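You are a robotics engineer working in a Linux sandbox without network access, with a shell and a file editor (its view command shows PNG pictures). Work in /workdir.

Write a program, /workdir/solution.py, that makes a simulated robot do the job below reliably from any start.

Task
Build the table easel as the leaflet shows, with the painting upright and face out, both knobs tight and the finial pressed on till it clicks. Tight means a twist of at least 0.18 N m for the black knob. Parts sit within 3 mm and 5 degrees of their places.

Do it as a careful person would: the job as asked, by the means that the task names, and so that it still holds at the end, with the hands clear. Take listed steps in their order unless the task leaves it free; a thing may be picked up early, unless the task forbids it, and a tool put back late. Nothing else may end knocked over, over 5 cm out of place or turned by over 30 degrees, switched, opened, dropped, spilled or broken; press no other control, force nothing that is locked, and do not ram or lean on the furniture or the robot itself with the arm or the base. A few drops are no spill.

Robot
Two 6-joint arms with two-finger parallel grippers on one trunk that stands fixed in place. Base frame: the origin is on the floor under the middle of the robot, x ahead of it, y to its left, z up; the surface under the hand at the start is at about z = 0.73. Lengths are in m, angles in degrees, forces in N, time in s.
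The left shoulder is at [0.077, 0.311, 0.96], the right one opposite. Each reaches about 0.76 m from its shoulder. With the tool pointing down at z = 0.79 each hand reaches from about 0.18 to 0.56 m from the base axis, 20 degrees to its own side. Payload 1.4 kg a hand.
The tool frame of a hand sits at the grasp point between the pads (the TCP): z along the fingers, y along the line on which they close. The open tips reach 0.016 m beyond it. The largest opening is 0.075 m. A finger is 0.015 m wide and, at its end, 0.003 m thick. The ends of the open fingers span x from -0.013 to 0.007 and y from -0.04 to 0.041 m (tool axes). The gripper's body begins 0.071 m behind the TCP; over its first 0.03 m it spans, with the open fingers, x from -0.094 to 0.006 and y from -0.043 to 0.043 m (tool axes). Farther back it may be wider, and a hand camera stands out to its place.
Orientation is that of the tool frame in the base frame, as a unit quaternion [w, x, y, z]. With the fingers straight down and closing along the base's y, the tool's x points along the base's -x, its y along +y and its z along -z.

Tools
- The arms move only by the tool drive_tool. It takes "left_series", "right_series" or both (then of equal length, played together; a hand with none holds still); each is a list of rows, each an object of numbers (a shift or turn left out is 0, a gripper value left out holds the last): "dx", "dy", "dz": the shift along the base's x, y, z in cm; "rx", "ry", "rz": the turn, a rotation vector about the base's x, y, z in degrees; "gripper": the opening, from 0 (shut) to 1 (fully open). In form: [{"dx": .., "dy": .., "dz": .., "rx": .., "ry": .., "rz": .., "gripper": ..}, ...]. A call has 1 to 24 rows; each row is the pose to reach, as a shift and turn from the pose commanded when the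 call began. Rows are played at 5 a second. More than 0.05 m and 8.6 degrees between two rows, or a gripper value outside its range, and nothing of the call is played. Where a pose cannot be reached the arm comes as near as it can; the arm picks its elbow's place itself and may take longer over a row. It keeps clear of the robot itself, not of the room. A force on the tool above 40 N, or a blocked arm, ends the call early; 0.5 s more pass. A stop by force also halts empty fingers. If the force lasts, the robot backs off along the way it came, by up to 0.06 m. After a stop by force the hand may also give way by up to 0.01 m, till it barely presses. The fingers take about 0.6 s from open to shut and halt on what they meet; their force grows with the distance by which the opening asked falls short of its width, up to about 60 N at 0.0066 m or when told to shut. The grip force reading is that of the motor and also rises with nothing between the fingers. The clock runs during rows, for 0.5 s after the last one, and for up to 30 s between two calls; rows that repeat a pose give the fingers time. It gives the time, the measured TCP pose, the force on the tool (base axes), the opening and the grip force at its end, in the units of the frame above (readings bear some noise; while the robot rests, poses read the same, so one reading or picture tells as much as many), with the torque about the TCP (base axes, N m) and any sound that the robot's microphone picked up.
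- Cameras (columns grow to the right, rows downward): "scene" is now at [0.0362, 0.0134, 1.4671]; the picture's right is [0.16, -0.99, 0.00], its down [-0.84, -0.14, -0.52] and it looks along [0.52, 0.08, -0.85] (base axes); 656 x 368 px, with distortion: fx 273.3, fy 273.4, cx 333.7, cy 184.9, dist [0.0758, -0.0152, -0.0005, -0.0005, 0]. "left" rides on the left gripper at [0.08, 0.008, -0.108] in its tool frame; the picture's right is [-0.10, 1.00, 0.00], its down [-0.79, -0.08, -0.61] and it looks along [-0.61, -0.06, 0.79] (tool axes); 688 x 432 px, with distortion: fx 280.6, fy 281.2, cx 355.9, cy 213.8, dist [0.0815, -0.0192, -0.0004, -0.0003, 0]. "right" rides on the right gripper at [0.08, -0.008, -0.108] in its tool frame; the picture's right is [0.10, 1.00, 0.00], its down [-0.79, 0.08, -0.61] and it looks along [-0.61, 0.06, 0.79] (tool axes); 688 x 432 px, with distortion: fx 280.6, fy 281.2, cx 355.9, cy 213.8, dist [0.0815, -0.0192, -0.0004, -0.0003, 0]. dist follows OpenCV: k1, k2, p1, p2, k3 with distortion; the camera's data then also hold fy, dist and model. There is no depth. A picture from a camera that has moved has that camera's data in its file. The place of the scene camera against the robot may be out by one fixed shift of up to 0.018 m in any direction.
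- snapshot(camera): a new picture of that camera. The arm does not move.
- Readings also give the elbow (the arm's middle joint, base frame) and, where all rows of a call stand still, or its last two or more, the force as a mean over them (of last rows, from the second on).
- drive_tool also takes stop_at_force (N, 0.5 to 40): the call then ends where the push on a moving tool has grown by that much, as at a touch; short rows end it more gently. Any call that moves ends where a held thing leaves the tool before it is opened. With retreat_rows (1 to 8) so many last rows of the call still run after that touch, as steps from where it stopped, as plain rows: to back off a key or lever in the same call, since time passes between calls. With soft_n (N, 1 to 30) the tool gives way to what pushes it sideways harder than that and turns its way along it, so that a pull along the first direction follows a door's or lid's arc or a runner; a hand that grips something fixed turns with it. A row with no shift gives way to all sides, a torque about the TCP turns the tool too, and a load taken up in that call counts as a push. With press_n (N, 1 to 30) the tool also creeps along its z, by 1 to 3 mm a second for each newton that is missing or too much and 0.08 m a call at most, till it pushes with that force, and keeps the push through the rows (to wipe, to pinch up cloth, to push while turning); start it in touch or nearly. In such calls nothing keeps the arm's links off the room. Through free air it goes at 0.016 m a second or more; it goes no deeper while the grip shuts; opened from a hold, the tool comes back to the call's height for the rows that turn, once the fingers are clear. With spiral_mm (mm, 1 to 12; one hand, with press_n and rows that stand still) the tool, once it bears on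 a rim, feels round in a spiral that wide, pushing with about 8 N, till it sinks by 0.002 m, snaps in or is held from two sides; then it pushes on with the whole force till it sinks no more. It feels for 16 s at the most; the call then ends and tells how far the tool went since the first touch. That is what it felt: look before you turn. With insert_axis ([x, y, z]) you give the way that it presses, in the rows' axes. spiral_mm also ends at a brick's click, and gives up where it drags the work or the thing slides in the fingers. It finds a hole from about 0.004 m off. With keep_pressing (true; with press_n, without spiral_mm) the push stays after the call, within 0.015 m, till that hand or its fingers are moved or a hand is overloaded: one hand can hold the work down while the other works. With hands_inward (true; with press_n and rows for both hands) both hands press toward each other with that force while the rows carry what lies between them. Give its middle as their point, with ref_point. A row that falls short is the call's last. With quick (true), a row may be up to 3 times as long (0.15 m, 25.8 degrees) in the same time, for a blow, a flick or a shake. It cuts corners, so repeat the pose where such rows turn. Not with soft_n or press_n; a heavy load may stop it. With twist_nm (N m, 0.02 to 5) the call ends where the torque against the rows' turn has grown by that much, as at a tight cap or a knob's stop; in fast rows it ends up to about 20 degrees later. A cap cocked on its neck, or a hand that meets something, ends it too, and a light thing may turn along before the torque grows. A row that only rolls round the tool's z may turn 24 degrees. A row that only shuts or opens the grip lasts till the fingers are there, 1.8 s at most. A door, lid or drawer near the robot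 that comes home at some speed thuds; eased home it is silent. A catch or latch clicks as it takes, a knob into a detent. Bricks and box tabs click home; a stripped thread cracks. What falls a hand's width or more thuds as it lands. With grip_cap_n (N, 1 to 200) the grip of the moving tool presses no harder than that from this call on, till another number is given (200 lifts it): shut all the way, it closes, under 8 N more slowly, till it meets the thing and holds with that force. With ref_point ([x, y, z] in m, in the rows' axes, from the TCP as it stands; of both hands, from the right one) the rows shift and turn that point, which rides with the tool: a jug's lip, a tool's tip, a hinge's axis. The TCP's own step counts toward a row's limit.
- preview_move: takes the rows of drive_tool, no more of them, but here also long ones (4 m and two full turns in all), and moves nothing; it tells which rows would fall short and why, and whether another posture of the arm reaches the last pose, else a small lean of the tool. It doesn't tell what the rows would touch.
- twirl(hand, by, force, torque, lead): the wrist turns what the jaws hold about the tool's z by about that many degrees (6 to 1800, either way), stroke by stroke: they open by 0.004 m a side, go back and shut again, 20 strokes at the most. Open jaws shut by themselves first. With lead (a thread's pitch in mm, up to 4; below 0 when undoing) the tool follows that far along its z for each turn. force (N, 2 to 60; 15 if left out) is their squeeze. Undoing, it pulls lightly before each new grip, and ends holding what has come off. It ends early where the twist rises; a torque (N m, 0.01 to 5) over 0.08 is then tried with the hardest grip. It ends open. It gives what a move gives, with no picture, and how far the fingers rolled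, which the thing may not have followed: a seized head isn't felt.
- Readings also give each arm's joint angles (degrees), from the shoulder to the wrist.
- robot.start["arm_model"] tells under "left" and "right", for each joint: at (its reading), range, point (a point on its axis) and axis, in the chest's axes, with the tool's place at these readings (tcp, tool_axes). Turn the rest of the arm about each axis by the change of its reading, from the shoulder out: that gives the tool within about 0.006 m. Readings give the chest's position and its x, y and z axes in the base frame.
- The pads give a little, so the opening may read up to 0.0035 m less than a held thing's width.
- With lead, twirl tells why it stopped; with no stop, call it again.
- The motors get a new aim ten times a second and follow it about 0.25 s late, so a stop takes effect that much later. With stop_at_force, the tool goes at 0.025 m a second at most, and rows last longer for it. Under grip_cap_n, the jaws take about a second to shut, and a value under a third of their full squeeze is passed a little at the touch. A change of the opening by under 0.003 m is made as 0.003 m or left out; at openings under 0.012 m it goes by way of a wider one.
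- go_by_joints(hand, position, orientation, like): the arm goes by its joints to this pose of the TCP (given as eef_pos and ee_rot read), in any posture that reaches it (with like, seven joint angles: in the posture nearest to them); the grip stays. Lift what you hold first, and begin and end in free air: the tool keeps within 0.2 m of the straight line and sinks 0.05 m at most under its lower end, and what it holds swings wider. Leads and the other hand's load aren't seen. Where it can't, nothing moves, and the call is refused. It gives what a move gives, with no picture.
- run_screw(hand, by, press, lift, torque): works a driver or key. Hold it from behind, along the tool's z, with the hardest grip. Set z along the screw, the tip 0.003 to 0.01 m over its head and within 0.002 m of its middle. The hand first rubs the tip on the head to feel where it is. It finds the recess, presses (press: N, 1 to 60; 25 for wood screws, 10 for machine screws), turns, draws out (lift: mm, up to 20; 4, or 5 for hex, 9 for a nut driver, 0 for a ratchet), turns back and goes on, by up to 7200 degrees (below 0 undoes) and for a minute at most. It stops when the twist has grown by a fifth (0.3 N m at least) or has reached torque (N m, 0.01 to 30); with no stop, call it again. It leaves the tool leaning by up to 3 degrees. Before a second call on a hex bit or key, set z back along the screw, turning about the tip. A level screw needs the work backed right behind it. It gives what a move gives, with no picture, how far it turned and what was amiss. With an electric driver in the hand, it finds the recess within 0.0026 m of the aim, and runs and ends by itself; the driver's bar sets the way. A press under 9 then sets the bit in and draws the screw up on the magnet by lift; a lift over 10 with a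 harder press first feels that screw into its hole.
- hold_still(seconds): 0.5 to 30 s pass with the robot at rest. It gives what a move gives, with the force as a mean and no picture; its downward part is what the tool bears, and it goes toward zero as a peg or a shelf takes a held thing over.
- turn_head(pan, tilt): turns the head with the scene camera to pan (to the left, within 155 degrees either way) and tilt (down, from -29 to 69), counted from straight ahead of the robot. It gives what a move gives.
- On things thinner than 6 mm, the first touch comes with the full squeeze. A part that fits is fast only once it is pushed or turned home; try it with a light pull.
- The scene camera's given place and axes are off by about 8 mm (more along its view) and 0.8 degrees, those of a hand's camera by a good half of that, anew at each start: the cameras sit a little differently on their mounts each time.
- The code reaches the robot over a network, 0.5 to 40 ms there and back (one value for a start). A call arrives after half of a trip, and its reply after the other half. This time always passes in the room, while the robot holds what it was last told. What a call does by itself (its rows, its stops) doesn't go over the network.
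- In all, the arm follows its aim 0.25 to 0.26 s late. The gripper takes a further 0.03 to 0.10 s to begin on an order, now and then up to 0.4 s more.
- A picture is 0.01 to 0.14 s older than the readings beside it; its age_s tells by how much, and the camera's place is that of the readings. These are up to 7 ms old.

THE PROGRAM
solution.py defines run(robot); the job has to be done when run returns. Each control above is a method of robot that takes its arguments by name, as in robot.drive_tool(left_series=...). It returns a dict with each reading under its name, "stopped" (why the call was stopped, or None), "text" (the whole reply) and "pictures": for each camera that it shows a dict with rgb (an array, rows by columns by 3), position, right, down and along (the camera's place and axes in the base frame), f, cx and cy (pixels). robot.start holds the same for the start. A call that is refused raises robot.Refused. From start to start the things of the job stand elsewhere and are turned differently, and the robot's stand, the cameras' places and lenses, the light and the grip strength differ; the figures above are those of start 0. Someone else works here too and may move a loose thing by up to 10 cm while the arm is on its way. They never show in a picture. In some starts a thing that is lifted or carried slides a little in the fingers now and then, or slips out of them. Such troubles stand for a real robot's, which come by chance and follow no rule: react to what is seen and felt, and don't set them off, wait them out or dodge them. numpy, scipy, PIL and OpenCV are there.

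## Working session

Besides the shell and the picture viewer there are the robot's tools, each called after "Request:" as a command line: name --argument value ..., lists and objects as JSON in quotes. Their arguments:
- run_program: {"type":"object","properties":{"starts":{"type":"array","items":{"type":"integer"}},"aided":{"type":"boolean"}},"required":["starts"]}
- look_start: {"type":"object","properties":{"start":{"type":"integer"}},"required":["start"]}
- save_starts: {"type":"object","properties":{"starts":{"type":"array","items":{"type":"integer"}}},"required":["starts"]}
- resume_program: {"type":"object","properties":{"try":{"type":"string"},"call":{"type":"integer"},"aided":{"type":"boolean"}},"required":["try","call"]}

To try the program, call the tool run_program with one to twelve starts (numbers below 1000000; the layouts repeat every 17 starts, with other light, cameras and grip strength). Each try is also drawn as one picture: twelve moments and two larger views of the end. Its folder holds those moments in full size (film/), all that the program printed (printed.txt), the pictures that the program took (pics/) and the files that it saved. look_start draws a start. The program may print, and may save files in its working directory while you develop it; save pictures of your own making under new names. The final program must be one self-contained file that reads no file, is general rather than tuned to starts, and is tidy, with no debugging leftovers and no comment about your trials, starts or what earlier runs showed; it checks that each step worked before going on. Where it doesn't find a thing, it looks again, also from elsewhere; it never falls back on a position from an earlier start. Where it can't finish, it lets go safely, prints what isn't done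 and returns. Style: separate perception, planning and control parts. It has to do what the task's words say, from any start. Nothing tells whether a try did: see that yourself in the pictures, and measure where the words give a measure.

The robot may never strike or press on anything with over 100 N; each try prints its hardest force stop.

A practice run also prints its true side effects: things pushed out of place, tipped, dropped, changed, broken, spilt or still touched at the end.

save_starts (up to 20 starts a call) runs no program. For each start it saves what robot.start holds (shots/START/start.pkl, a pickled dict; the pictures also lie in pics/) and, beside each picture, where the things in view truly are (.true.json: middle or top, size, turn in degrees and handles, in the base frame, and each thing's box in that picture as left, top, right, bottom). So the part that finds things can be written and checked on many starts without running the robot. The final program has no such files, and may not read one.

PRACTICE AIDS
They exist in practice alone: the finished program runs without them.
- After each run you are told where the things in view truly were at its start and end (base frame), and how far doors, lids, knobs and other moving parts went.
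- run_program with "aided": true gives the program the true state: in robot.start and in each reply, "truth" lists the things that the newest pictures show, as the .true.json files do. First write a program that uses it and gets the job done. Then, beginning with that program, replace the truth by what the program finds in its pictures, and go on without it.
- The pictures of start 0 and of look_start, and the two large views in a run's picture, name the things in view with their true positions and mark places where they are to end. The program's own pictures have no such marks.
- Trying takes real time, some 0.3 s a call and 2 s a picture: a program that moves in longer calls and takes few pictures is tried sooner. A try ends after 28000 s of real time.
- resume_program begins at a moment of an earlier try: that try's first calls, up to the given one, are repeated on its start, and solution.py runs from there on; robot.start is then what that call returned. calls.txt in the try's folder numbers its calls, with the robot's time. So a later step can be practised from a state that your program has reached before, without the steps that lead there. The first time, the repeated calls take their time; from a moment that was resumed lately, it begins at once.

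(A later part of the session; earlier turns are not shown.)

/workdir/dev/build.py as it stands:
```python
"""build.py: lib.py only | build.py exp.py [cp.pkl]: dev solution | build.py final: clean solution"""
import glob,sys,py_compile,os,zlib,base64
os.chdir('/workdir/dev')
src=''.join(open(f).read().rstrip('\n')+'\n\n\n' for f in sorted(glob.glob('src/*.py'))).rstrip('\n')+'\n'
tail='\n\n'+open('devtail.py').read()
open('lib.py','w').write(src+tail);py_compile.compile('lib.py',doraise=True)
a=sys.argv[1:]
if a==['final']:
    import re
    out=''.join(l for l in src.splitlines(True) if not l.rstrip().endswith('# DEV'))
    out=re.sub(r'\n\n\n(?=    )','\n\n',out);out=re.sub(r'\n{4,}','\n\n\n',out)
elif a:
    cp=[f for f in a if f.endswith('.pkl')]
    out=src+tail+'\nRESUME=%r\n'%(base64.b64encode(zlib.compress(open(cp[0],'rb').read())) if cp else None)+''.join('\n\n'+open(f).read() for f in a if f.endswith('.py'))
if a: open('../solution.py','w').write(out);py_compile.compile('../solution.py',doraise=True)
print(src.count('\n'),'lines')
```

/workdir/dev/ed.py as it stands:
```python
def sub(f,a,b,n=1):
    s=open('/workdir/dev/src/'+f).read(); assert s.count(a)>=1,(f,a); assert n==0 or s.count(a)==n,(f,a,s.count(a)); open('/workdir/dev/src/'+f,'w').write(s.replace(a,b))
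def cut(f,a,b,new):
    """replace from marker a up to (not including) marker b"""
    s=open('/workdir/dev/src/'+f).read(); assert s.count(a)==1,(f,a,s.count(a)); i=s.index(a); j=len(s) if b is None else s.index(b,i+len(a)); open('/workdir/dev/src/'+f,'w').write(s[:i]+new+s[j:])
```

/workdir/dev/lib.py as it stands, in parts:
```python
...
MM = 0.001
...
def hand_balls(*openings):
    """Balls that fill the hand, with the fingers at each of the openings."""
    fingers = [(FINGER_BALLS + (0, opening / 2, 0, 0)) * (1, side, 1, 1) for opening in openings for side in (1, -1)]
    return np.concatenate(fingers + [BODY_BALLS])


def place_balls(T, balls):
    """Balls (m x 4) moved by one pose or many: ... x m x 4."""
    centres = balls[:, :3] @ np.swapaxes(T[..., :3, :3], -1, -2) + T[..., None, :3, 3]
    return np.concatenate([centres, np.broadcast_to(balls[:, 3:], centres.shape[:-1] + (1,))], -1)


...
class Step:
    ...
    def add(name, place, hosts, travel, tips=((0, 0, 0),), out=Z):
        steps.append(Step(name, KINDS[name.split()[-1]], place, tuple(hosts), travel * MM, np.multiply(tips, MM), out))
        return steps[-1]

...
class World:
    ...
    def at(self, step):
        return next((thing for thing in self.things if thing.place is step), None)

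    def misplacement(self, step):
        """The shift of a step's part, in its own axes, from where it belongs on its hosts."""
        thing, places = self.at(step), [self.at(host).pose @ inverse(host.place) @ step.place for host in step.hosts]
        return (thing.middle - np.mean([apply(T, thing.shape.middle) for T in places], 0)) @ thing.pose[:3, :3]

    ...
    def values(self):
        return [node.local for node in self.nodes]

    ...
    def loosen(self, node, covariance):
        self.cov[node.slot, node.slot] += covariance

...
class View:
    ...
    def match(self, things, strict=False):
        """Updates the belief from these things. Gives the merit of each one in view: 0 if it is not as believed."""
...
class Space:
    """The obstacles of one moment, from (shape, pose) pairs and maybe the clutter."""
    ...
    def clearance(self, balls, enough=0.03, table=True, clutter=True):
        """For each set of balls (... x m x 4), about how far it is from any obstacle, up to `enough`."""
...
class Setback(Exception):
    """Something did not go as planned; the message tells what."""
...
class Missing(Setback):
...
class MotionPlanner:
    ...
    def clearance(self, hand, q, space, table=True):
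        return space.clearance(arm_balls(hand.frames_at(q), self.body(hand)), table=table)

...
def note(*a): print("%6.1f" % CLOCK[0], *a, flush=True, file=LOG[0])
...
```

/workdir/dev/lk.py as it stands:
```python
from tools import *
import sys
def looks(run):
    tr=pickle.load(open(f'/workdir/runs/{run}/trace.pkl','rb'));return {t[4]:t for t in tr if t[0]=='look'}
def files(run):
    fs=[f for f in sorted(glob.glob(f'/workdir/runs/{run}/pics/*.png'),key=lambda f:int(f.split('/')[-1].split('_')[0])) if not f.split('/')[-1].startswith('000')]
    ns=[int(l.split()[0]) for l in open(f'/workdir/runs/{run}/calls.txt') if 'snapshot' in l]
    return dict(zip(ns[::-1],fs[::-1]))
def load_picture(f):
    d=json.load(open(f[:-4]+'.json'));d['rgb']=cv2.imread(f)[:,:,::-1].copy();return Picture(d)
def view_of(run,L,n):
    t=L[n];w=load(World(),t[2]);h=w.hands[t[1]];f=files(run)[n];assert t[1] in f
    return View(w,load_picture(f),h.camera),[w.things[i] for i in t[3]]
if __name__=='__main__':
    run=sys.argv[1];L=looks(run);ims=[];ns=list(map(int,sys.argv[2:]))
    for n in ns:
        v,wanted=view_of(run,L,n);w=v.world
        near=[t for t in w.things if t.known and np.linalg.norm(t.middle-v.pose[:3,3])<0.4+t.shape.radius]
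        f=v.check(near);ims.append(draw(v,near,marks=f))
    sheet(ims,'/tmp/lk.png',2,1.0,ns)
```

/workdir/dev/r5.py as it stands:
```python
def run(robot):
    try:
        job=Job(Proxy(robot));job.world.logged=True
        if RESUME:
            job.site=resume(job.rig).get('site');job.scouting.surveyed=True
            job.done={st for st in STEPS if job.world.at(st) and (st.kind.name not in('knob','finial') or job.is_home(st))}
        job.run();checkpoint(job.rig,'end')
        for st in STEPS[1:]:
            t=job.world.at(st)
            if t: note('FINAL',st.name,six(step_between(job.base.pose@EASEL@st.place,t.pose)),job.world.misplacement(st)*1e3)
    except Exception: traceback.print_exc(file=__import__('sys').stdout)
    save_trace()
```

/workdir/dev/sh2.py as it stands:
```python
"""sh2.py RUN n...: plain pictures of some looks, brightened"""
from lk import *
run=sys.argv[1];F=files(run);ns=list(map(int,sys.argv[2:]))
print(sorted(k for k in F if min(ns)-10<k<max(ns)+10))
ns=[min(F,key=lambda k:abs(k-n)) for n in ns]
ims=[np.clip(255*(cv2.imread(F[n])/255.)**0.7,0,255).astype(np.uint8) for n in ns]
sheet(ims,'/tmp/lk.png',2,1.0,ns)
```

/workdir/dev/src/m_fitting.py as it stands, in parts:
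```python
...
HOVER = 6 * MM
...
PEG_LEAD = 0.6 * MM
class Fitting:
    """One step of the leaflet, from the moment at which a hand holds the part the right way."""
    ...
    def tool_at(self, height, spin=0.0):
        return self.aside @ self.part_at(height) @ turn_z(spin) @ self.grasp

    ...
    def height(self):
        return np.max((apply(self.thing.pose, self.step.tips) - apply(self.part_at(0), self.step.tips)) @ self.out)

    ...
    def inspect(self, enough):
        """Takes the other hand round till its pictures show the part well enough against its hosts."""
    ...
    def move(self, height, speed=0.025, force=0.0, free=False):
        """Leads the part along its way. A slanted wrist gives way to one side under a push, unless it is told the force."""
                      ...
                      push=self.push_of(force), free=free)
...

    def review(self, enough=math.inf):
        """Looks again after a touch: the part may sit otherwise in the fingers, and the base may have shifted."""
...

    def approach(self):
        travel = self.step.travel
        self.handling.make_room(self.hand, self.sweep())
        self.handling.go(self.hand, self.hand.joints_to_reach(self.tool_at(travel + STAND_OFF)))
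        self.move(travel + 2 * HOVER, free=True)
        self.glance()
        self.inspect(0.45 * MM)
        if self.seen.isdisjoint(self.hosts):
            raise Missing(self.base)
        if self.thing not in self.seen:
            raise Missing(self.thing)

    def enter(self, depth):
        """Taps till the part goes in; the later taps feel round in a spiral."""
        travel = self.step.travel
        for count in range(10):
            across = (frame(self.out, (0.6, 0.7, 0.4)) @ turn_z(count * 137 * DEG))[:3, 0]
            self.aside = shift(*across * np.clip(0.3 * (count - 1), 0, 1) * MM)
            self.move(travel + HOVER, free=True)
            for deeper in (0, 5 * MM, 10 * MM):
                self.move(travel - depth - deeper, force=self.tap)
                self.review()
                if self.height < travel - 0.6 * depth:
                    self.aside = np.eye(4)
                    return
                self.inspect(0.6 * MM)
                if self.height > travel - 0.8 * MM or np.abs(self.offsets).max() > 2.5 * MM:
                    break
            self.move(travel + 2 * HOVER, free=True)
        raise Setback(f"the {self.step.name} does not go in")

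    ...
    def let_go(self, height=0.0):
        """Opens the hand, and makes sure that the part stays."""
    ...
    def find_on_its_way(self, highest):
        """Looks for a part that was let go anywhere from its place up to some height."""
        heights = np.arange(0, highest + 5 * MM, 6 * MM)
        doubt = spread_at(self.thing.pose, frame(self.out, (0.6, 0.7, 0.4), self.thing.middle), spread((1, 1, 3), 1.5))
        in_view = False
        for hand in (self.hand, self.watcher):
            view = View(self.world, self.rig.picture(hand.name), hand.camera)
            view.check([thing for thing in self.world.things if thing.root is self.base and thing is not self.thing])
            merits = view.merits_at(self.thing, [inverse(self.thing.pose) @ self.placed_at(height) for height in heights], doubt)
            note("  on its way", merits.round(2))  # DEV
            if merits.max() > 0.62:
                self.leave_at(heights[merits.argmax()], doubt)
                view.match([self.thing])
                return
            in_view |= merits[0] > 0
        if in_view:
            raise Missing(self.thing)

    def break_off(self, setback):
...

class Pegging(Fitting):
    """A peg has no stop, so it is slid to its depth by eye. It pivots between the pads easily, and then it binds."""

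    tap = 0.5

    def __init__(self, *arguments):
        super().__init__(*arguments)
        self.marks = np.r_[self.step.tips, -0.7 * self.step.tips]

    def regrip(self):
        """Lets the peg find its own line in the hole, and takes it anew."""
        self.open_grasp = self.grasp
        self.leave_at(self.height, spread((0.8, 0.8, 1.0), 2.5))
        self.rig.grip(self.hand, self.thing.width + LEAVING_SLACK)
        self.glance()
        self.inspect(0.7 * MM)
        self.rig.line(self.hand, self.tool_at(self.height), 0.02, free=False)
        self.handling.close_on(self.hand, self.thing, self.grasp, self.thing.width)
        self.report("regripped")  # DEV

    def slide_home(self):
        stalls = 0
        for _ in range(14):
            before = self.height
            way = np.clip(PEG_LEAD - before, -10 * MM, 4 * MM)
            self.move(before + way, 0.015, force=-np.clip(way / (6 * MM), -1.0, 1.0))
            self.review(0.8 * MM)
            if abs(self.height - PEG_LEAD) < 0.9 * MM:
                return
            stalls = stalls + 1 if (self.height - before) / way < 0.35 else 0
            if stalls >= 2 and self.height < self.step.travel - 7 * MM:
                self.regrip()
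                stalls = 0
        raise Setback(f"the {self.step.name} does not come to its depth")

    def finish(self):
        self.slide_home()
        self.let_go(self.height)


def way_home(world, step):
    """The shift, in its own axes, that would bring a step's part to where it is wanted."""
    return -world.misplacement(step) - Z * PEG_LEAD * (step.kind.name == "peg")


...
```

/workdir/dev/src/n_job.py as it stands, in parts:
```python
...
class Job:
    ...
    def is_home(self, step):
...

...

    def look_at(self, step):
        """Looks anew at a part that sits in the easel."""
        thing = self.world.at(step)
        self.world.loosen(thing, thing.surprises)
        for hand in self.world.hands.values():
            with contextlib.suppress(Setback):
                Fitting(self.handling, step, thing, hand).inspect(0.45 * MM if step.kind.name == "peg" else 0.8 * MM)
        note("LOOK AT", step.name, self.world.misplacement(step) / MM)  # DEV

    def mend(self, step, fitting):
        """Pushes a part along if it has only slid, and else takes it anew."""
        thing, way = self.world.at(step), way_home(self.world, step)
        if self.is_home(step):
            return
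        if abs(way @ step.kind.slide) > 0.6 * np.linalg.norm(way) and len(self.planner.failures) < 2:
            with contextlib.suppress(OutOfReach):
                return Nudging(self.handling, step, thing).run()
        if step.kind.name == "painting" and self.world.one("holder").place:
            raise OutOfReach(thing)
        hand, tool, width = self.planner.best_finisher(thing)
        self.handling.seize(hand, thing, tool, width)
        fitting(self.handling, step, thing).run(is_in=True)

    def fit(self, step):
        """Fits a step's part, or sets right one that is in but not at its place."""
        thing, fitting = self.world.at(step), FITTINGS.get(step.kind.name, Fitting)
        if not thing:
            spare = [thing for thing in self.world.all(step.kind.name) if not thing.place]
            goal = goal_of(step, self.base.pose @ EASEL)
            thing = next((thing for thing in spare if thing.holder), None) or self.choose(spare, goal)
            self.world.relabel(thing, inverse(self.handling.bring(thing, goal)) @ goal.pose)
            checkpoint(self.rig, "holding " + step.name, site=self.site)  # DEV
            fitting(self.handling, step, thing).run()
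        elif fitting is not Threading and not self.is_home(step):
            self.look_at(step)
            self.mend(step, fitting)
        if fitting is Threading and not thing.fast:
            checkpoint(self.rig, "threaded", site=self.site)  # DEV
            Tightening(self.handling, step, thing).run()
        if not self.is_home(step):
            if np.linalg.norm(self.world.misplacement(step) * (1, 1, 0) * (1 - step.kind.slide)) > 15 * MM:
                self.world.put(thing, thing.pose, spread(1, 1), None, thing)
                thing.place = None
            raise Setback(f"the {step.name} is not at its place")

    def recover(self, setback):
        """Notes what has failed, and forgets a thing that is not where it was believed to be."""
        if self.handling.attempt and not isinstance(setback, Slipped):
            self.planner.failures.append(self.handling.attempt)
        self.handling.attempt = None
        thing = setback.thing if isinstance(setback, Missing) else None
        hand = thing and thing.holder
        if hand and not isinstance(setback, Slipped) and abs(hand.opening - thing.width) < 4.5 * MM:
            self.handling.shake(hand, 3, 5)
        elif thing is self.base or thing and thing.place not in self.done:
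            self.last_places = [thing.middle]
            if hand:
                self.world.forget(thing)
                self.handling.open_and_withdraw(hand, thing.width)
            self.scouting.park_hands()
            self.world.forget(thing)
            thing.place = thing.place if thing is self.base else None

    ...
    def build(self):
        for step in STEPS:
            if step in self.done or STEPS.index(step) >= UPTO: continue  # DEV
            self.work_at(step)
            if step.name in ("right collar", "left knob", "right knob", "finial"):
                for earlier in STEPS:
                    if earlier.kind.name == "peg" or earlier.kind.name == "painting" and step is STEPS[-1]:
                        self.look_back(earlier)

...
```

```bash
cd /workdir/dev; cat > e1.py <<'E'
from ed import *
cut('m_fitting.py','class Pegging(Fitting):','def way_home(','''class Pegging(Fitting):
    """A peg has no stop, so it is slid to its depth by eye. If it binds or the hand lacks room, it is left part way in."""

    tap = 0.5

    def __init__(self, *arguments):
        super().__init__(*arguments)
        self.marks = np.r_[self.step.tips, -0.7 * self.step.tips]

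    @property
    def deepest(self):
        """How far in the hand can take the peg without touching the easel, for the peg may have pivoted between the pads."""
        heights = PEG_LEAD + np.arange(18) * MM
        easel = Space([(thing.shape, thing.pose) for thing in self.world.things if thing.place])
        balls = place_balls(np.array([self.tool_at(height) for height in heights]), hand_balls(self.thing.width))
        return heights[np.argmax(easel.clearance(balls) > 0.5 * MM)]

    def slide_home(self):
        stalls = 0
        for _ in range(10):
            before = self.height
            way = np.clip(self.deepest - before, -10 * MM, 4 * MM)
            self.move(before + way, 0.015, force=-np.clip(way / (6 * MM), -1.0, 1.0))
            self.review(0.8 * MM)
            if abs(self.height - self.deepest) < 0.9 * MM:
                return
            stalls = stalls + 1 if (self.height - before) / way < 0.35 else 0
            if stalls >= 2 and self.height < self.step.travel - 12 * MM:
                break
        if self.height > self.step.travel - 12 * MM:
            raise Setback(f"the {self.step.name} binds")
        self.move(self.height + 2 * MM, 0.015)

    def finish(self):
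        self.slide_home()
        self.let_go(self.height)


''')
sub('m_fitting.py','''            self.move(travel + HOVER, free=True)
            for deeper''','''            self.move(travel + HOVER, free=True)
            if np.linalg.norm(self.offsets, axis=1).max() > 2.5 * MM:
                self.move(travel + 0.6 * HOVER, free=True)
            for deeper''')
sub('m_fitting.py','''        if self.thing not in self.seen:
            self.find_on_its_way(max(height, 0.3 * self.step.travel))

    def find_on_its_way(self, highest):
        """Looks for a part that was let go anywhere from its place up to some height."""
        heights = np.arange(0, highest + 5 * MM, 6 * MM)
''','''        if self.thing not in self.seen and self.is_gone(max(height, 0.3 * self.step.travel)):
            raise Missing(self.thing)

    def is_gone(self, highest):
        """Looks for a part anywhere from its place up to some height; tells whether that way is in view, and empty."""
        heights = np.r_[np.arange(0, highest + 5 * MM, 6 * MM), (-6 * MM, -12 * MM) * (self.step.kind.name == "peg")]
''')
sub('m_fitting.py','''                view.match([self.thing])
                return
            in_view |= merits[0] > 0
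        if in_view:
            raise Missing(self.thing)
''','''                view.match([self.thing])
                self.seen.add(self.thing)
                return False
            in_view |= merits[0] > 0
        return in_view
''')
cut('n_job.py','    def look_at(self, step):','    def mend(','''    def look_at(self, step):
        """Looks anew at a part that sits in the easel; tells whether it is seen there."""
        thing, seen = self.world.at(step), set()
        self.world.loosen(thing, thing.surprises)
        for hand in self.world.hands.values():
            fitting = Fitting(self.handling, step, thing, hand)
            with contextlib.suppress(Setback):
                fitting.inspect(0.45 * MM if step.kind.name == "peg" else 0.8 * MM)
            seen |= fitting.seen
        if thing not in seen:
            fitting.is_gone(step.travel)
        note("LOOK AT", step.name, thing in seen, thing in fitting.seen, self.world.misplacement(step) / MM)  # DEV
        return thing in seen | fitting.seen

''')
sub('n_job.py','''        elif fitting is not Threading and not self.is_home(step):''','''        if fitting is not Threading and not self.is_home(step):''')
sub('n_job.py','''        elif thing is self.base or thing and thing.place not in self.done:
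''','''        elif thing is self.base or thing and not (thing.place and (thing.place in self.done or self.look_at(thing.place))):
''')
sub('n_job.py','''("right collar", "left knob"''','''("right peg", "right collar", "left knob"''')
E
python e1.py; python build.py r5.py; cd ../runs; awk '/STEP mast/{exit} {print}' 034_start76/log.txt | grep -v -E "  look|overview|TRUE|^ *[0-9.]+     " | cut -c1-150 | head -90
```

```text
3927 lines
   0.0 STEP base
   5.4   find easel ([0.466, 0.083], -85, 4.82)
   5.4   find board ([0.541, -0.2], 89, 0.75)
   5.4   find tray ([0.57, 0.374], -94, 0.59)
  67.6   find upright 558,292 0.73/6; upright 554,238 0.71/6; mast 553,349 0.70/6; upright 564,348 0.68/6; rail 611,532 0.68/6; painting 527,-299 0.66
  67.6   find finial 408,-319 0.65/5; collar 552,-252 0.66/5; collar 407,-270 0.62/5;
  67.6   find collar 407,-271 0.62/5;
  94.5   find collar 408,-270 0.62/6;
  94.5   find
 128.0   find
 136.7   find
 136.7   find upright 558,292 0.74/9; upright 554,238 0.72/10; mast 563,347 0.72/10; upright 562,348 0.68/10; rail 608,533 0.68/9; painting 527,-300 0
 136.7   find holder 630,-134 0.65/7; peg 432,-146 0.64/10; peg 612,-132 0.64/6; peg 435,-96 0.62/10; finial 407,-320 0.64/8; collar 552,-252 0.65/6; 
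 136.7   find
 136.7   find
 136.7   find
 136.7 SETBACK the ledge was not found
 136.7 STEP base
 166.4   find easel ([0.464, 0.084], -85, 4.93)
 166.4   find board ([0.539, -0.198], 88, 0.73)
 166.4   find tray ([0.567, 0.374], 86, 0.6)
 225.5   find mast 562,336 0.60/7; rail 559,401 0.63/7; ledge 533,272 0.53/7; upright 559,292 0.58/7; upright 562,340 0.58/8; ledge 577,316 0.52/7; up
 225.5   find mast 562,336 0.59/7; upright 557,292 0.59/7; upright 546,339 0.57/7; ledge 577,314 0.51/6; upright 552,238 0.56/6; mast 543,286 0.53/8; 
 260.9   find ledge 612,536 0.64/9; upright 556,287 0.63/10; upright 552,232 0.62/9; upright 548,343 0.62/11; mast 562,341 0.61/11; ledge 532,273 0.52
 260.9   find finial 404,-318 0.52/4; finial 250,644 0.50/1; collar 404,-269 0.50/4;
 280.6   find painting 524,-297 0.51/6; finial 404,-318 0.54/5; collar 403,-269 0.53/5;
 280.6   find finial 404,-318 0.54/5; knob 470,-251 0.56/4; collar 404,-269 0.54/5;
 280.6   find finial 404,-318 0.54/5; collar 403,-269 0.54/5;
 280.6   find collar 403,-269 0.54/5;
 313.1   find collar 403,-270 0.55/7;
 313.1   find upright 556,288 0.63/12; upright 563,341 0.63/12; ledge 611,538 0.64/8; mast 562,343 0.62/12; upright 553,235 0.62/12; rail 560,404 0.61
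 313.1   find collar 403,-269 0.54/7; knob 469,-251 0.53/7;
 339.8   find collar 403,-269 0.55/7; knob 470,-251 0.53/7;
 352.6   find collar 403,-270 0.55/7; knob 470,-252 0.53/7;
 352.6 SETBACK the holder was not found
 352.6 STEP base
 358.5   find easel ([0.466, 0.08], -85, 4.8)
 358.5   find board ([0.543, -0.203], 88, 0.75)
 358.5   find tray ([0.571, 0.37], 86, 0.59)
 413.8   find upright 557,292 0.72/7; mast 563,347 0.71/7; upright 553,239 0.68/7; upright 564,347 0.67/6; mast 558,292 0.62/7; mast 505,352 0.59/5; p
 413.8   find rail 602,531 0.74/4; ledge 614,542 0.70/4; rail 562,411 0.69/5; painting 526,-299 0.60/7; rail 612,566 0.58/4; ledge 642,513 0.55/3; rai
 413.8   find painting 526,-299 0.60/7; holder 630,-134 0.61/6; collar 407,-271 0.60/7; knob 473,-252 0.57/6; finial 407,-320 0.54/6; finial 618,-132 
 453.1   find painting 527,-299 0.63/9; holder 630,-133 0.63/8; collar 407,-271 0.55/8; knob 473,-252 0.59/8; finial 617,-132 0.51/8;
 453.1   find collar 552,-252 0.63/7; collar 407,-272 0.62/8; finial 407,-320 0.64/8;
 453.1   find
 489.1   find
 489.1   find
 497.2   find upright 557,292 0.72/9; mast 562,348 0.71/10; upright 552,239 0.69/10; rail 598,540 0.72/7; ledge 609,545 0.62/7; upright 561,348 0.68/9
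 497.2   find painting 526,-298 0.63/9; painting 390,-701 0.59/6; peg 431,-145 0.63/7; peg 433,-96 0.63/8; peg 651,-134 0.61/8; peg 633,-116 0.60/9; k
 497.2   find finial 407,-320 0.64/8; collar 552,-253 0.64/7; collar 407,-271 0.62/8; finial 647,-125 0.50/7;
 497.2   find
 497.2   find
 497.2   find
 497.2 SETBACK the ledge was not found
 497.2 STEP base
 528.4   find easel ([0.467, 0.084], -86, 4.78)
 528.4   find board ([0.539, -0.199], 88, 0.76)
 528.4   find tray ([0.573, 0.375], -94, 0.59)
 592.9   find ledge 614,543 0.70/5; upright 555,237 0.72/6; upright 559,291 0.72/6; mast 564,347 0.71/6; upright 564,347 0.67/6; rail 607,537 0.70/5; 
 592.9   find rail 563,411 0.62/5; peg 435,-97 0.67/5; finial 407,-320 0.65/5; collar 552,-253 0.67/5;
 592.9   find
 592.9 CHECKPOINT 182 surveyed
 592.9   site [0.4  0.09] 180 41.6
 592.9   site [0.44 0.06] 180 41.8
 592.9   site [0.36 0.09] -168 41.9
 592.9   site [0.36 0.06] 180 42.2
 592.9  route base 0.4 right goal [ 7.  6. 37.] [-0.71 -0.12 -0.7 ] [-0.   -0.98  0.17] [0.36, 0.09, 0.73]
 635.3   reach [-0.0 -1.0 0.5|0.2 0.0 0.2]
 636.2   grip 0.0418 0.042 57.5
 638.5  route base 0.0 right goal [ 7.  6. 37.] [-0.71 -0.12 -0.7 ] [-0.   -0.98  0.18] [0.36, 0.09, 0.73]
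 648.4   put down [0.0 -0.1 0.2|-0.2 -0.0 0.0]
 651.7 CHECKPOINT 199 base
```

```bash
cd /workdir/dev; sed -n '/^class Finder/,$p' src/g_finder.py
```

```text
class Finder:
    """Gathers shots, and puts the things that it finds in them into the belief."""

    def __init__(self, world):
        self.world, self.shots, self.random = world, [], np.random.default_rng(0)
        self.overdue = set()

    def keep(self, view, found=()):
        """Keeps a view, in which some things were found as believed."""
        anchors = [thing for thing in found if found[thing] and thing.kind.lies_flat]
        self.shots.append(Shot(view, min(anchors, default=self.world.origin,
                                         key=lambda thing: np.trace(self.world.doubt(thing, self.world.lens)))))

    def sightings(self, kind):
        known, board = [thing for thing in self.world.things if thing.known], self.world.one("board")
        for shot in self.shots:
            shot.claim(known, kind.shape)
        seats = [board.pose @ seat for seat in SEATS.get(kind.name, ()) if board.known]
        return Search(kind, self.shots, Ground([thing for thing in known if thing.kind.lies_flat]), self.random).run(seats)

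    def find_flat(self, thing):
        best = next(iter(self.sightings(thing.kind)), None)
        note("  find", thing.kind.name, best and (best.pose[:2, 3].round(3).tolist(), round(heading(best.pose) / DEG), round(float(best.merit), 2)))  # DEV
        if best and best.merit > 0.45:
            self.world.put(thing, best.pose, on_a_level(best.pose, 20, 2, 0.3, 0.05))

    def find_easel(self, view):
        """Tries the base, with all that is built on it, wherever there seems to be a base."""
        base, best = self.world.one("base"), (0.0, None)
        easel = [thing for thing in self.world.things if thing.root is base and thing.shape.radius > 60 * MM]
        for sighting, quarters in itertools.product(self.sightings(base.kind), range(4)):
            T = sighting.pose @ turn_z(quarters * 90 * DEG)
            self.world.put(base, T, on_a_level(T, 8, 4, 3, 0.3), None, view.camera)
            fit = view.best_fit(easel)
            if fit and fit.holds(base):
                best = max(best, (fit.worth, fit.values[self.world.nodes.index(base)]), key=lambda pair: pair[0])
        self.world.forget(base)
        note("  find easel", best[1] is not None and (best[1][:2, 3].round(3).tolist(), round(heading(best[1]) / DEG), round(float(best[0]), 2)))  # DEV
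        if best[1] is not None:
            T = shift(*best[1][:2, 3], TABLE_Z) @ turn_z(heading(best[1]))
            self.world.put(base, T, on_a_level(T, 20, 2, 0.3, 0.05))

    def find_boards(self):
        """Finds the tray and the board, which face the robot. They look alike, but the tray bears beech parts."""
        boards, shot = [self.world.one("tray"), self.world.one("board")], self.shots[-1]
        for thing in boards[::-1]:
            self.find_flat(thing)
        poses = [thing.pose @ turn_z(-90 * DEG * round(heading(thing.pose) / (90 * DEG) + 1)) for thing in boards if thing.known]
        poses.sort(key=lambda T: -shot.picture.colour_maps[COLOURS.index("beech")][shot.cover([(boards[0].shape, T)])].mean())
        for k, thing in enumerate(boards):
            self.world.forget(thing)
            if len(poses) == 2:
                self.world.put(thing, poses[k], on_a_level(poses[k], 20, 2, 0.3, 0.05))

    def find_flat_things(self, view):
        """Starts afresh with a view from afar, and finds in it the base and the boards if they are missing."""
        base, lost = self.world.one("base"), [thing for thing in self.world.things if thing.kind.lies_flat and not thing.known]
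        view.match([thing for thing in self.world.things if thing.known and thing.shape.radius > 60 * MM])
        self.shots = [Shot(view, self.world.origin)]
        if base in lost:
            self.find_easel(view)
        if set(lost) - {base}:
            self.find_boards()
        new = [thing for thing in lost if thing.known]
        if new:
            view.accept(view.settle(new, np.zeros(len(self.world.cov)), (3, 2, 1.5, 1)))
        self.shots = []
        self.keep(view, view.match([thing for thing in self.world.things if thing.known and thing.kind.lies_flat]))

    def accept(self, thing, T):
        anchor = min((shot.anchor for shot in self.shots), key=lambda node: np.linalg.norm(node.pose[:3, 3] - T[:3, 3]))
        tilt = min(4, 0.07 / thing.shape.radius)
        self.world.put(thing, T, on_a_level(T, 1.2, 1.5 * tilt, 1.0, tilt), None, anchor)

    def has_room(self, sighting):
        """Whether a sighted part would lie clear of the parts that are known."""
        parts = Space([(thing.shape, thing.pose) for thing in self.world.things if thing.known and not thing.kind.lies_flat])
        return parts.clearance(place_balls(sighting.pose, sighting.kind.balls), table=False) > -5 * MM

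    def rank(self, sighting):
        """Which of two sightings at one place to believe. A small part fits onto a piece of a large one, but not the other way."""
        return sighting.merit + 0.08 * math.log(sighting.kind.shape.radius) + 0.08 * (sighting.kind in self.overdue)

    def start_over(self):
        """Forgets all loose parts, since one of them may have been taken for a missing one."""
        self.overdue = {thing.kind for thing in self.world.things if not thing.known}
        for thing in self.world.things:
            if not (thing.parent or thing.kind.lies_flat):
                self.world.forget(thing)

    def find_parts(self, least, ease):
        """Finds the missing parts that the shots show with some merit (less for large ones). Gives places where the others may be."""
        while True:
            missing = [thing for thing in self.world.things if not (thing.known or thing.place or thing.kind.lies_flat)]
            sightings = [sighting for kind in dict.fromkeys(thing.kind for thing in missing)
                         for sighting in self.sightings(kind) if self.has_room(sighting)]
            sightings.sort(key=self.rank, reverse=True)
            note("  find", *["%s %d,%d %.2f/%d;" % (s.kind.name, *s.middle[:2] * 1e3, s.merit, s.close_views) for s in sightings if s.merit > 0.5])  # DEV
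            clear = [sighting for sighting in sightings if sighting.close_views >= 2
                     and sighting.merit > least - ease * math.log(sighting.kind.shape.radius / (12 * MM))]
            if not clear:
                return [max((s for s in sightings if s.kind is kind), key=lambda s: s.merit).middle
                        for kind in dict.fromkeys(s.kind for s in sightings if s.merit > 0.45)]
            for sighting in clear:
                thing = next((thing for thing in missing if thing.kind is sighting.kind and not thing.known), None)
                if thing and sighting.merit > clear[0].merit - 0.09 and self.has_room(sighting):
                    self.accept(thing, sighting.pose)


# ======================================================================
# Perception, part 6: what else stands about
# ======================================================================

class Clutter:
    """Whatever is no part of the job, as columns that stand on a grid."""

    CELL, LOW, TALL, GIVE = 0.008, 0.15, 0.55, 0.006
    XS, YS, ZS = np.arange(0.0, 0.95, CELL), np.arange(-0.9, 0.9, CELL), np.arange(CELL / 2, TALL + 0.05, CELL)

    def __init__(self, heights):
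        self.heights = heights
        self.distance = (distance_transform_edt(self.ZS > heights[..., None]) * self.CELL + self.GIVE - self.CELL / 2).astype(np.float32)

    def gaps(self, x, y, z):
        cells = [np.clip((value - axis[0]) / self.CELL + 0.5, 0, len(axis) - 1).astype(np.int32)
                 for value, axis in ((x, self.XS), (y, self.YS), (z - TABLE_Z, self.ZS))]
        return self.distance[tuple(cells)]

    def raised(self):
        """The same, with room for low things anywhere."""
        return Clutter(np.maximum(self.heights, self.LOW))

    @classmethod
    def limits(cls, right_edge=-0.62):
        """What stands on the table within reach is low; the leaflets and walls beyond may be tall."""
        return np.where((cls.XS[:, None] < 0.68) & (cls.YS < 0.62) & (cls.YS > right_edge), cls.LOW, cls.TALL)

    @classmethod
    def seen_in(cls, shots, things, earlier=None):
        """Cuts away all that any shot sees through, to a table top or a board; from an earlier map, if there is one."""
        cells = np.stack(np.meshgrid(cls.XS, cls.YS, cls.ZS[::2] + TABLE_Z, indexing="ij"), -1).astype(np.float32)
        cut, strange = np.zeros((2,) + cells.shape[:3], bool)
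        placed = [(thing.shape, thing.pose) for thing in things if thing.known]
        for shot in shots:
            picture, boards = shot.picture, shot.cover(placed, ["birch"])
            colour = dict(zip(COLOURS, picture.colour_maps > 150))
            top = (colour["green top"] | truly_blue(picture.rgb, colour["blue top"])) & ~shot.cover(placed)
            bare = ~grown(~(top | colour["birch"] & boards), 1) & ~shot.unseen
            back = inverse(shot.pose).astype(np.float32)
            points = cells @ back[:3, :3].T + back[:3, 3]
            index = picture.index_of(picture.project(points))
            cut |= bare.take(index) & (points[..., 2] > 0.02)
            strange |= ~(grown(bare | shot.cover(placed), 3) | shot.unseen).take(index) & (points[..., 2] > 0.02)
        limits = earlier.heights if earlier else cls.limits(cls.YS[np.argmax(cut[:, :, 0].sum(0) > 8)] - 2 * cls.CELL)
        strange[limits > (0 if earlier else cls.LOW)] = True
        heights = np.minimum(np.cumprod(strange & ~cut, 2).sum(2) * 2 * cls.CELL, limits)
        feet = np.concatenate([cells[:, :, 0], np.full(heights.shape + (1,), 6 * MM)], -1)
        heights[Space(placed).clearance(feet[..., None, :], table=False) < 0] = 0
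        return cls(cv2.morphologyEx(heights, cv2.MORPH_OPEN, np.ones((3, 3))))
```

```bash
cd /workdir/runs; awk '/STEP mast/{exit} {print}' 034_start76/log.txt | grep "find" | grep -o -E "^ *[0-9.]+|(ledge|rail|holder) [^;]*;" | tr '\n' ' ' | sed -E 's/ +([0-9]+\.[0-9]) /\n\1 /g' | grep -E "ledge|rail|holder" | cut -c1-260; cd ../dev; sed -n '1,/^class Finder/p' src/g_finder.py; cat sv.py
```

```text
67.6 rail 611,532 0.68/6; rail 562,411 0.66/6; rail 550,288 0.63/6; holder 631,-133 0.65/5; ledge 547,307 0.54/6; rail 588,288 0.55/6;
136.7 rail 608,533 0.68/9; ledge 533,294 0.57/9; rail 526,350 0.59/10; holder 631,-134 0.65/7; rail 521,296 0.55/9; rail 569,292 0.54/9;
136.7 holder 630,-134 0.65/7;
225.5 rail 559,401 0.63/7; ledge 533,272 0.53/7; ledge 577,316 0.52/7; rail 556,285 0.58/7; rail 570,334 0.57/6; holder 627,-132 0.62/5; rail 523,337 0.52/7;
225.5 ledge 577,314 0.51/6;
260.9 ledge 612,536 0.64/9; ledge 532,273 0.52/7;
313.1 ledge 611,538 0.64/8; rail 560,404 0.61/11; holder 626,-132 0.61/8; rail 525,349 0.53/11; ledge 543,275 0.52/10; rail 561,288 0.51/11; rail 518,291 0.51/12;
413.8 rail 538,350 0.61/6; rail 574,346 0.61/6; rail 552,291 0.60/7; holder 629,-133 0.61/6; ledge 550,306 0.53/7; rail 560,242 0.53/7; ledge 534,257 0.50/6;
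413.8 rail 602,531 0.74/4; ledge 614,542 0.70/4; rail 562,411 0.69/5; rail 612,566 0.58/4; ledge 642,513 0.55/3; rail 635,514 0.54/4; holder 629,-134 0.61/6;
413.8 holder 630,-134 0.61/6;
453.1 holder 630,-133 0.63/8;
497.2 rail 598,540 0.72/7; ledge 609,545 0.62/7; rail 561,411 0.69/8; ledge 549,278 0.51/9; rail 584,347 0.58/8; holder 629,-133 0.63/9; rail 519,299 0.55/8;
592.9 ledge 614,543 0.70/5; rail 607,537 0.70/5; ledge 529,311 0.54/6; rail 561,291 0.63/6; rail 526,352 0.62/6; ledge 534,362 0.53/5; ledge 524,257 0.52/6; rail 523,294 0.61/6; holder 629,-134 0.64/8;
592.9 rail 563,411 0.62/5;
# ======================================================================
# Perception, part 5: finding parts in several pictures at once
# ======================================================================

WORK_AREA = np.array([[0.14, -0.8], [0.8, 0.76]])
FARTHEST_PART = 0.72


def in_work_area(points):
    return np.all((points[..., :2] > WORK_AREA[0]) & (points[..., :2] < (FARTHEST_PART, WORK_AREA[1, 1])), axis=-1)


@functools.cache
def probes_of(shape, most):
    """So many points along a shape's edges, and half as many on its skin."""
    run = shape.end - shape.start
    length = np.cumsum(np.linalg.norm(run, axis=1) * shape.trust)
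    edge = np.searchsorted(length, (np.arange(most) + 0.5) / most * length[-1])
    point = shape.start[edge] + run[edge] * (np.arange(most) * 0.618 % 1)[:, None]
    edges = Samples(point=point, run=unit(run[edge]) * length[-1] / most, face_a=shape.face_a[edge], face_b=shape.face_b[edge])
    area = np.cumsum(shape.skin_area * (shape.skin_colour >= 0))
    spot = np.searchsorted(area, (np.arange(most // 2) + 0.5) / (most // 2) * area[-1])
    skin = Samples(point=shape.skin[spot], normal=shape.skin_normal[spot])
    for samples in (edges, skin):
        samples.__dict__ = {key: values.T.astype(np.float32) for key, values in samples.__dict__.items()}
    edges.sharp, skin.colour = shape.sharp[edge], shape.skin_colour[spot]
    return edges, skin


class Shot:
    """A picture that is kept for searching, with its camera's pose against a thing that lies still."""

    def __init__(self, view, anchor):
        self.picture, self.anchor, self.local = view.picture, anchor, inverse(anchor.pose) @ view.pose
        self.from_afar = view.camera is view.world.head
        arms = [pair for node, pair in zip(*view.scene()) if isinstance(node, Hand)]
        self.unseen = grown(self.picture.silhouette(arms), 4) | grown(self.cover([(MOUNT, np.eye(4))]), 2)
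        self.unseen[[0, -1]] = self.unseen[:, [0, -1]] = True
        self.open = ~self.unseen

    @property
    def pose(self):
        return self.anchor.pose @ self.local

    def cover(self, placed, colours=None):
        back = inverse(self.pose)
        return self.picture.silhouette([(shape, back @ T) for shape, T in placed], colours)

    def claim(self, things, sought):
        """Leaves open the pixels that show none of these things, or a flat one in another colour than the sought shape's."""
        flat, others = ([(thing.shape, thing.pose) for thing in things if thing.kind.lies_flat == is_flat] for is_flat in (True, False))
        self.open = ~self.unseen & ~grown(self.cover(others) | self.cover(flat, [COLOURS[k] for k in sought.colours]), 1)

    def spots(self, shape, count, random):
        """Rays through open pixels of a shape's colours, mostly from patches that are not much larger than it."""
        colour = self.picture.colour_maps[shape.colours].max(0) / np.float32(255)
        size = round(4 * shape.radius * self.picture.focal[0] / (1.3 * (self.pose[2, 3] - TABLE_Z)))
        chance = np.cumsum((colour > 0.6) * self.open * (1.05 - cv2.blur(colour, (size, size))) ** 3, dtype=float)
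        row, column = np.divmod(np.searchsorted(chance, random.random(count) * chance[-1]), self.picture.width)
        return self.picture.rays(np.c_[column, row]) @ self.pose[:3, :3].T

    def likeness(self, shape, poses, slack, most):
        """For each pose, how much of the shape is in view, and how well (0 to 1) it agrees with the picture."""
        picture, (edges, skin), T = self.picture, probes_of(shape, most), inverse(self.pose) @ poses
        middle = T[:, :3] @ np.r_[shape.middle, 1]
        some = np.flatnonzero((middle[:, 2] > 0.05) & picture.inside(picture.project(middle), -30))
        R, t = T[some, :3, :3].astype(np.float32), T[some, :3, 3:].astype(np.float32)
        eye = -np.sum(R * t, 1)

        def placed(samples):
            point = R @ samples.point + t
            index = picture.index_of(picture.project(point.transpose(0, 2, 1)))
            return point, index, self.open.take(index)

        def facing(samples, normal):
            return eye @ normal - np.sum(samples.point * normal, 0)

        point, index, seen = placed(edges)
        a, b, run = facing(edges, edges.face_a) > 0, facing(edges, edges.face_b) > 0, R @ edges.run
        depth = np.maximum(point[:, 2], 0.02)
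        du, dv = ((run[:, k] - point[:, k] * run[:, 2] / depth) / depth for k in (0, 1))
        length = np.hypot(du, dv) * (seen & ((a != b) | (a & edges.sharp))) * np.float32(picture.focal[0] / 4)
        layer = np.rint(np.arctan2(-du, dv) * np.float32(DIRECTIONS / math.pi)).astype(np.int32) % DIRECTIONS
        edge_share = np.sum(length * picture.evidence_at(index, layer, slack), 1) / (length.sum(1) + 0.5)
        _, index, seen = placed(skin)
        area = np.maximum(facing(skin, skin.normal), 0) * seen
        colour_share = np.sum(area * picture.evidence_at(index, DIRECTIONS + skin.colour, slack // 2), 1) / (area.sum(1) + 0.1)
        amount, merit = np.zeros((2, len(poses)))
        amount[some], merit[some] = length.sum(1), 0.55 * edge_share + 0.45 * colour_share
        return amount, merit


class Ground:
    """The height of the table and of the flat things on it."""

    CELL = 1.5 * MM

    def __init__(self, things):
        self.heights = np.full(self.cells(WORK_AREA[1])[::-1] + 1, TABLE_Z, np.float32)
        pieces = [apply(thing.pose, solid.corners) for thing in things for solid in thing.shape.solids]
        for corners in sorted(pieces, key=lambda corners: corners[:, 2].max()):
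            cv2.fillConvexPoly(self.heights, cv2.convexHull(self.cells(corners)), corners[:, 2].max())
        self.heights = cv2.erode(self.heights, np.ones((3, 3)))

    def cells(self, points):
        return np.rint((np.clip(points[..., :2], *WORK_AREA) - WORK_AREA[0]) / self.CELL).astype(np.int32)

    def gaps(self, shape, poses):
        """How far the shape is above the ground at each pose."""
        points = np.r_[shape.corners, probes_of(shape, 240)[0].point.T] @ poses[:, :3, :3].transpose(0, 2, 1) + poses[:, None, :3, 3]
        cells = self.cells(points)
        return np.min(points[..., 2] - self.heights[cells[..., 1], cells[..., 0]], 1)


@dataclass(eq=False)
class Sighting:
    kind: Kind
    pose: np.ndarray
    merit: float
    close_views: int

    @property
    def middle(self):
        return apply(self.pose, self.kind.shape.middle)


class Search:
    """Breeds guesses at where a part lies. Each is a row: its heart, its heading, two tilts, and on which side it rests."""

    # Per round: the slack in pixels, the step in pixels, how many guesses breed, and how many points are probed.
    ROUNDS = ((4, 8, 50, 90), (4, 5, 40, 90), (4, 4, 24, 150), (2, 2.5, 16, 150), (2, 2, 12, 240),
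              (0, 1.2, 8, 240), (0, 0.8, 5, 360), (0, 0.5, 4, 360))

    def __init__(self, kind, shots, ground, random):
        self.kind, self.shape, self.shots, self.ground, self.random = kind, kind.shape, shots, ground, random
        self.rests = np.array(kind.rests)
        self.heart = self.shape.heart
        self.heights = self.rests[:, 2] @ np.r_[self.heart, 1]
        self.extents = np.array([np.ptp(apply(rest, self.shape.corners), axis=0) / 2 for rest in kind.rests])
        self.pixel = min(1.25 * (shot.pose[2, 3] - TABLE_Z) / shot.picture.focal[0] for shot in shots)

    def poses(self, guesses):
        turns = (Rotation.from_rotvec(guesses[:, 3:4] * Z) * Rotation.from_rotvec(guesses[:, 4:7] * (1, 1, 0))).as_matrix()
        T = self.rests[guesses[:, 6].astype(int)]
        T[:, :3, :3] = turns @ T[:, :3, :3]
        T[:, :3, 3] = guesses[:, :3] - T[:, :3, :3] @ self.heart
        return T

    def any_rest(self, count):
        return self.random.integers(len(self.rests), size=count) * (self.random.random(count) < 0.7)

    def first_guesses(self, shot, count):
        """Each puts some point of the part, resting in some way, onto a pixel of its colour."""
        rays = shot.spots(self.shape, count, self.random)
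        guesses = np.zeros((count, 7))
        guesses[:, 3], guesses[:, 6] = self.random.uniform(0, 2 * math.pi, count), self.any_rest(count)
        guesses[:, 2] = TABLE_Z + self.heights[guesses[:, 6].astype(int)]
        guesses[:, 2] += self.random.choice((0, 6 * MM, 14 * MM), count) * (not self.kind.lies_flat)
        skin = self.shape.skin[self.shape.skin_colour >= 0]
        spot = transform_each(self.poses(guesses), self.random.choice(skin, count))
        hit = shot.pose[:3, 3] + rays * (spot[:, 2:] - shot.pose[2, 3]) / np.minimum(rays[:, 2:], -0.05)
        guesses[:, :2] = hit[:, :2] - spot[:, :2]
        return guesses[in_work_area(guesses)]

    def guess_at(self, T):
        rest = np.argmax(self.rests[:, 2, :3] @ T[2, :3])
        return np.r_[apply(T, self.heart), heading(T @ inverse(self.rests[rest])), 0, 0, rest]

    def offspring(self, parents, step, count):
        random, children = self.random, parents[np.arange(count) % len(parents)]
        x, y, z = self.extents[children[:, 6].astype(int)].T
        change = step * random.standard_t(3, (count, 6)) * (random.random((count, 6)) < 0.6)
        change[:, :3] *= np.c_[np.maximum(x / y / 4, 1), np.maximum(y / x / 4, 1), np.full(count, 0.5)]
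        change[:, 3:] = np.clip(change[:, 3:] / np.c_[np.hypot(x, y), np.hypot(y, z), np.hypot(x, z)], -0.6, 0.6)
        along = (change[:, 0] + 1j * change[:, 1]) * np.exp(1j * children[:, 3])
        change[:, 0], change[:, 1] = along.real, along.imag
        children[:, :6] += change * ((1, 1, 0, 1, 0, 0) if self.kind.lies_flat else 1)
        children[:, 4:6] = np.clip(children[:, 4:6], -0.7, 0.7) * (random.random((count, 1)) < 0.75)
        turned = np.flatnonzero(random.random(count) < 0.12)
        children[turned, 3] += random.choice((0, 1, 2, 2, 2, 3), len(turned)) * math.pi / 2
        children[turned[::2], 6] = self.any_rest(len(turned[::2]))
        if not self.kind.lies_flat:
            dropped = np.flatnonzero(random.random(count) < 0.5)
            children[dropped, 2] -= self.ground.gaps(self.shape, self.poses(children[dropped]))
        return np.r_[parents, children[in_work_area(children)]]

    def judge(self, guesses, slack, most):
        """Each guess's score, and its amount and merit in each shot. Level parts that touch the ground are the likeliest."""
        poses = self.poses(guesses)
        amount, merit = np.transpose([shot.likeness(self.shape, poses, slack, most) for shot in self.shots], (1, 0, 2))
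        oddness = 0.02 * np.minimum(np.hypot(guesses[:, 4], guesses[:, 5]) / (6 * DEG), 1) + 0.04 * (guesses[:, 6] > 0)
        if slack < 4 and not self.kind.lies_flat:
            oddness += np.interp(self.ground.gaps(self.shape, poses), (-8 * MM, 0, 8 * MM), (0.1, 0, 0.06))
        return np.sum(np.sqrt(amount) * (merit - oddness - 0.3 - 0.03 * slack), 0), amount, merit

    def rivals(self, guesses, score):
        """The best guesses at places that lie well apart."""
        return distinct(guesses[:, :3], score, 15 * MM + 0.25 * self.shape.radius, 4, len(score))

    def run(self, hints=()):
        """The likeliest poses, best first."""
        count = 4000 if self.shape.radius < 40 * MM else 9000
        guesses = np.concatenate([self.first_guesses(shot, count // len(self.shots)) for shot in self.shots]
                                 + [self.offspring(self.guess_at(T)[None], 2 * self.pixel, 100) for T in hints])
        if not len(guesses):
            return []
        score = self.judge(guesses, 4, 48)[0]
        for slack, step, breeders, most in self.ROUNDS:
            apart = 1.5 * max(step, 2) * self.pixel
            ends = self.poses(guesses)[:, :3, 2 if self.kind.is_round else 0] * self.shape.radius / 2
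            parents = guesses[distinct(np.c_[guesses[:, :3], ends, guesses[:, 6]], score, apart, breeders) + self.rivals(guesses, score)]
            guesses = self.offspring(parents, step * self.pixel, 900)
            score, amount, merit = self.judge(guesses, slack, most)
        close = (amount > 6) & (merit > 0.4) & ~np.array([[shot.from_afar] for shot in self.shots])
        merit = np.sum(amount * merit, 0) / (amount.sum(0) + 1)
        best = self.rivals(guesses, score)
        return [Sighting(self.kind, T, merit[k], close[:, k].sum()) for k, T in zip(best, self.poses(guesses[best]))]


class Finder:
"""sv.py RUN...: the surveyed belief against the truth; draws the clutter to /tmp/cl.png"""
from lk import *
def compare(w,s):
    T=truth_things(s%17);o=[];b=next(t for t in T if t['name']=='easel base');off=w.one('base').middle-b['centre']
    for t in w.things:
        if t.kind.lies_flat: continue
        c=[x for x in T if NAMES.get(x['name'])==t.kind.name]
        if not t.known: o.append(t.kind.name+' MISSING');continue
        if not c: o.append(t.kind.name+' ?');continue
        x=min(c,key=lambda x:np.linalg.norm(t.middle-x['centre']));d=(t.middle-x['centre']-off*(1,1,0))*1e3
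        o.append('%s%s %.0f,%.0f,%.0f t%.0f/%d'%('!!' if np.linalg.norm(d)>6 else '',t.kind.name,*d,angle_between(t.pose[:3,2],Z)/DEG,x['tilt']))
    print('  ',(off*1e3).round(),'; '.join(o))
def clutter_picture(w):
    h=w.clutter.heights;im=cv2.applyColorMap(np.clip(h/0.3*255,0,255).astype(np.uint8),cv2.COLORMAP_JET)[::-1,::-1];im=cv2.resize(im,None,fx=3,fy=3,interpolation=cv2.INTER_NEAREST)
    for t in w.things:
        if t.known:
            c=apply(t.pose,t.shape.corners);p=np.c_[(0.9-c[:,1])/0.008*3,(0.95-c[:,0])/0.008*3]
            cv2.polylines(im,[cv2.convexHull(p.astype(np.int32))],True,(255,255,255),1)
    return im
if __name__=='__main__':
    ims=[]
    for run in sys.argv[1:]:
        d=pickle.load(open(sorted(glob.glob(f'/workdir/runs/{run}/cp*.pkl'))[0],'rb'));w=load(World(),d['world']);print(run);compare(w,int(run.split('start')[1]));ims.append(clutter_picture(w))
    sheet(ims,'/tmp/cl.png',2,1.0,sys.argv[1:])
```

```bash
cd /workdir/dev; awk '/STEP mast/{exit} {print}' ../runs/034_start76/log.txt | grep "  look" | head -14 | cut -c1-60;  python sh2.py 034_start76 4 7 10 13 16 19
```

```text
   9.4   look left #6 2 bad: [] []
  12.3   look left #8 2 bad: [] []
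  19.6   look left #11 2 bad: [] []
  24.6   look left #13 2 bad: [] []
  32.4   look left #16 1 bad: [] []
  43.1   look right #20 1 bad: [] []
  47.1   look right #22 1 bad: [] []
  51.6   look right #24 3 bad: [] []
  58.2   look right #27 2 bad: [] []
  62.9   look right #29 1 bad: [] []
  85.9   look left #32 4 bad: [] []
  90.8   look left #34 6 bad: [] []
 100.8   look left #37 1 bad: [] []
 105.2   look left #39 2 bad: [] []
[4, 6, 8, 11, 13, 16, 20, 22, 24, 27]
```

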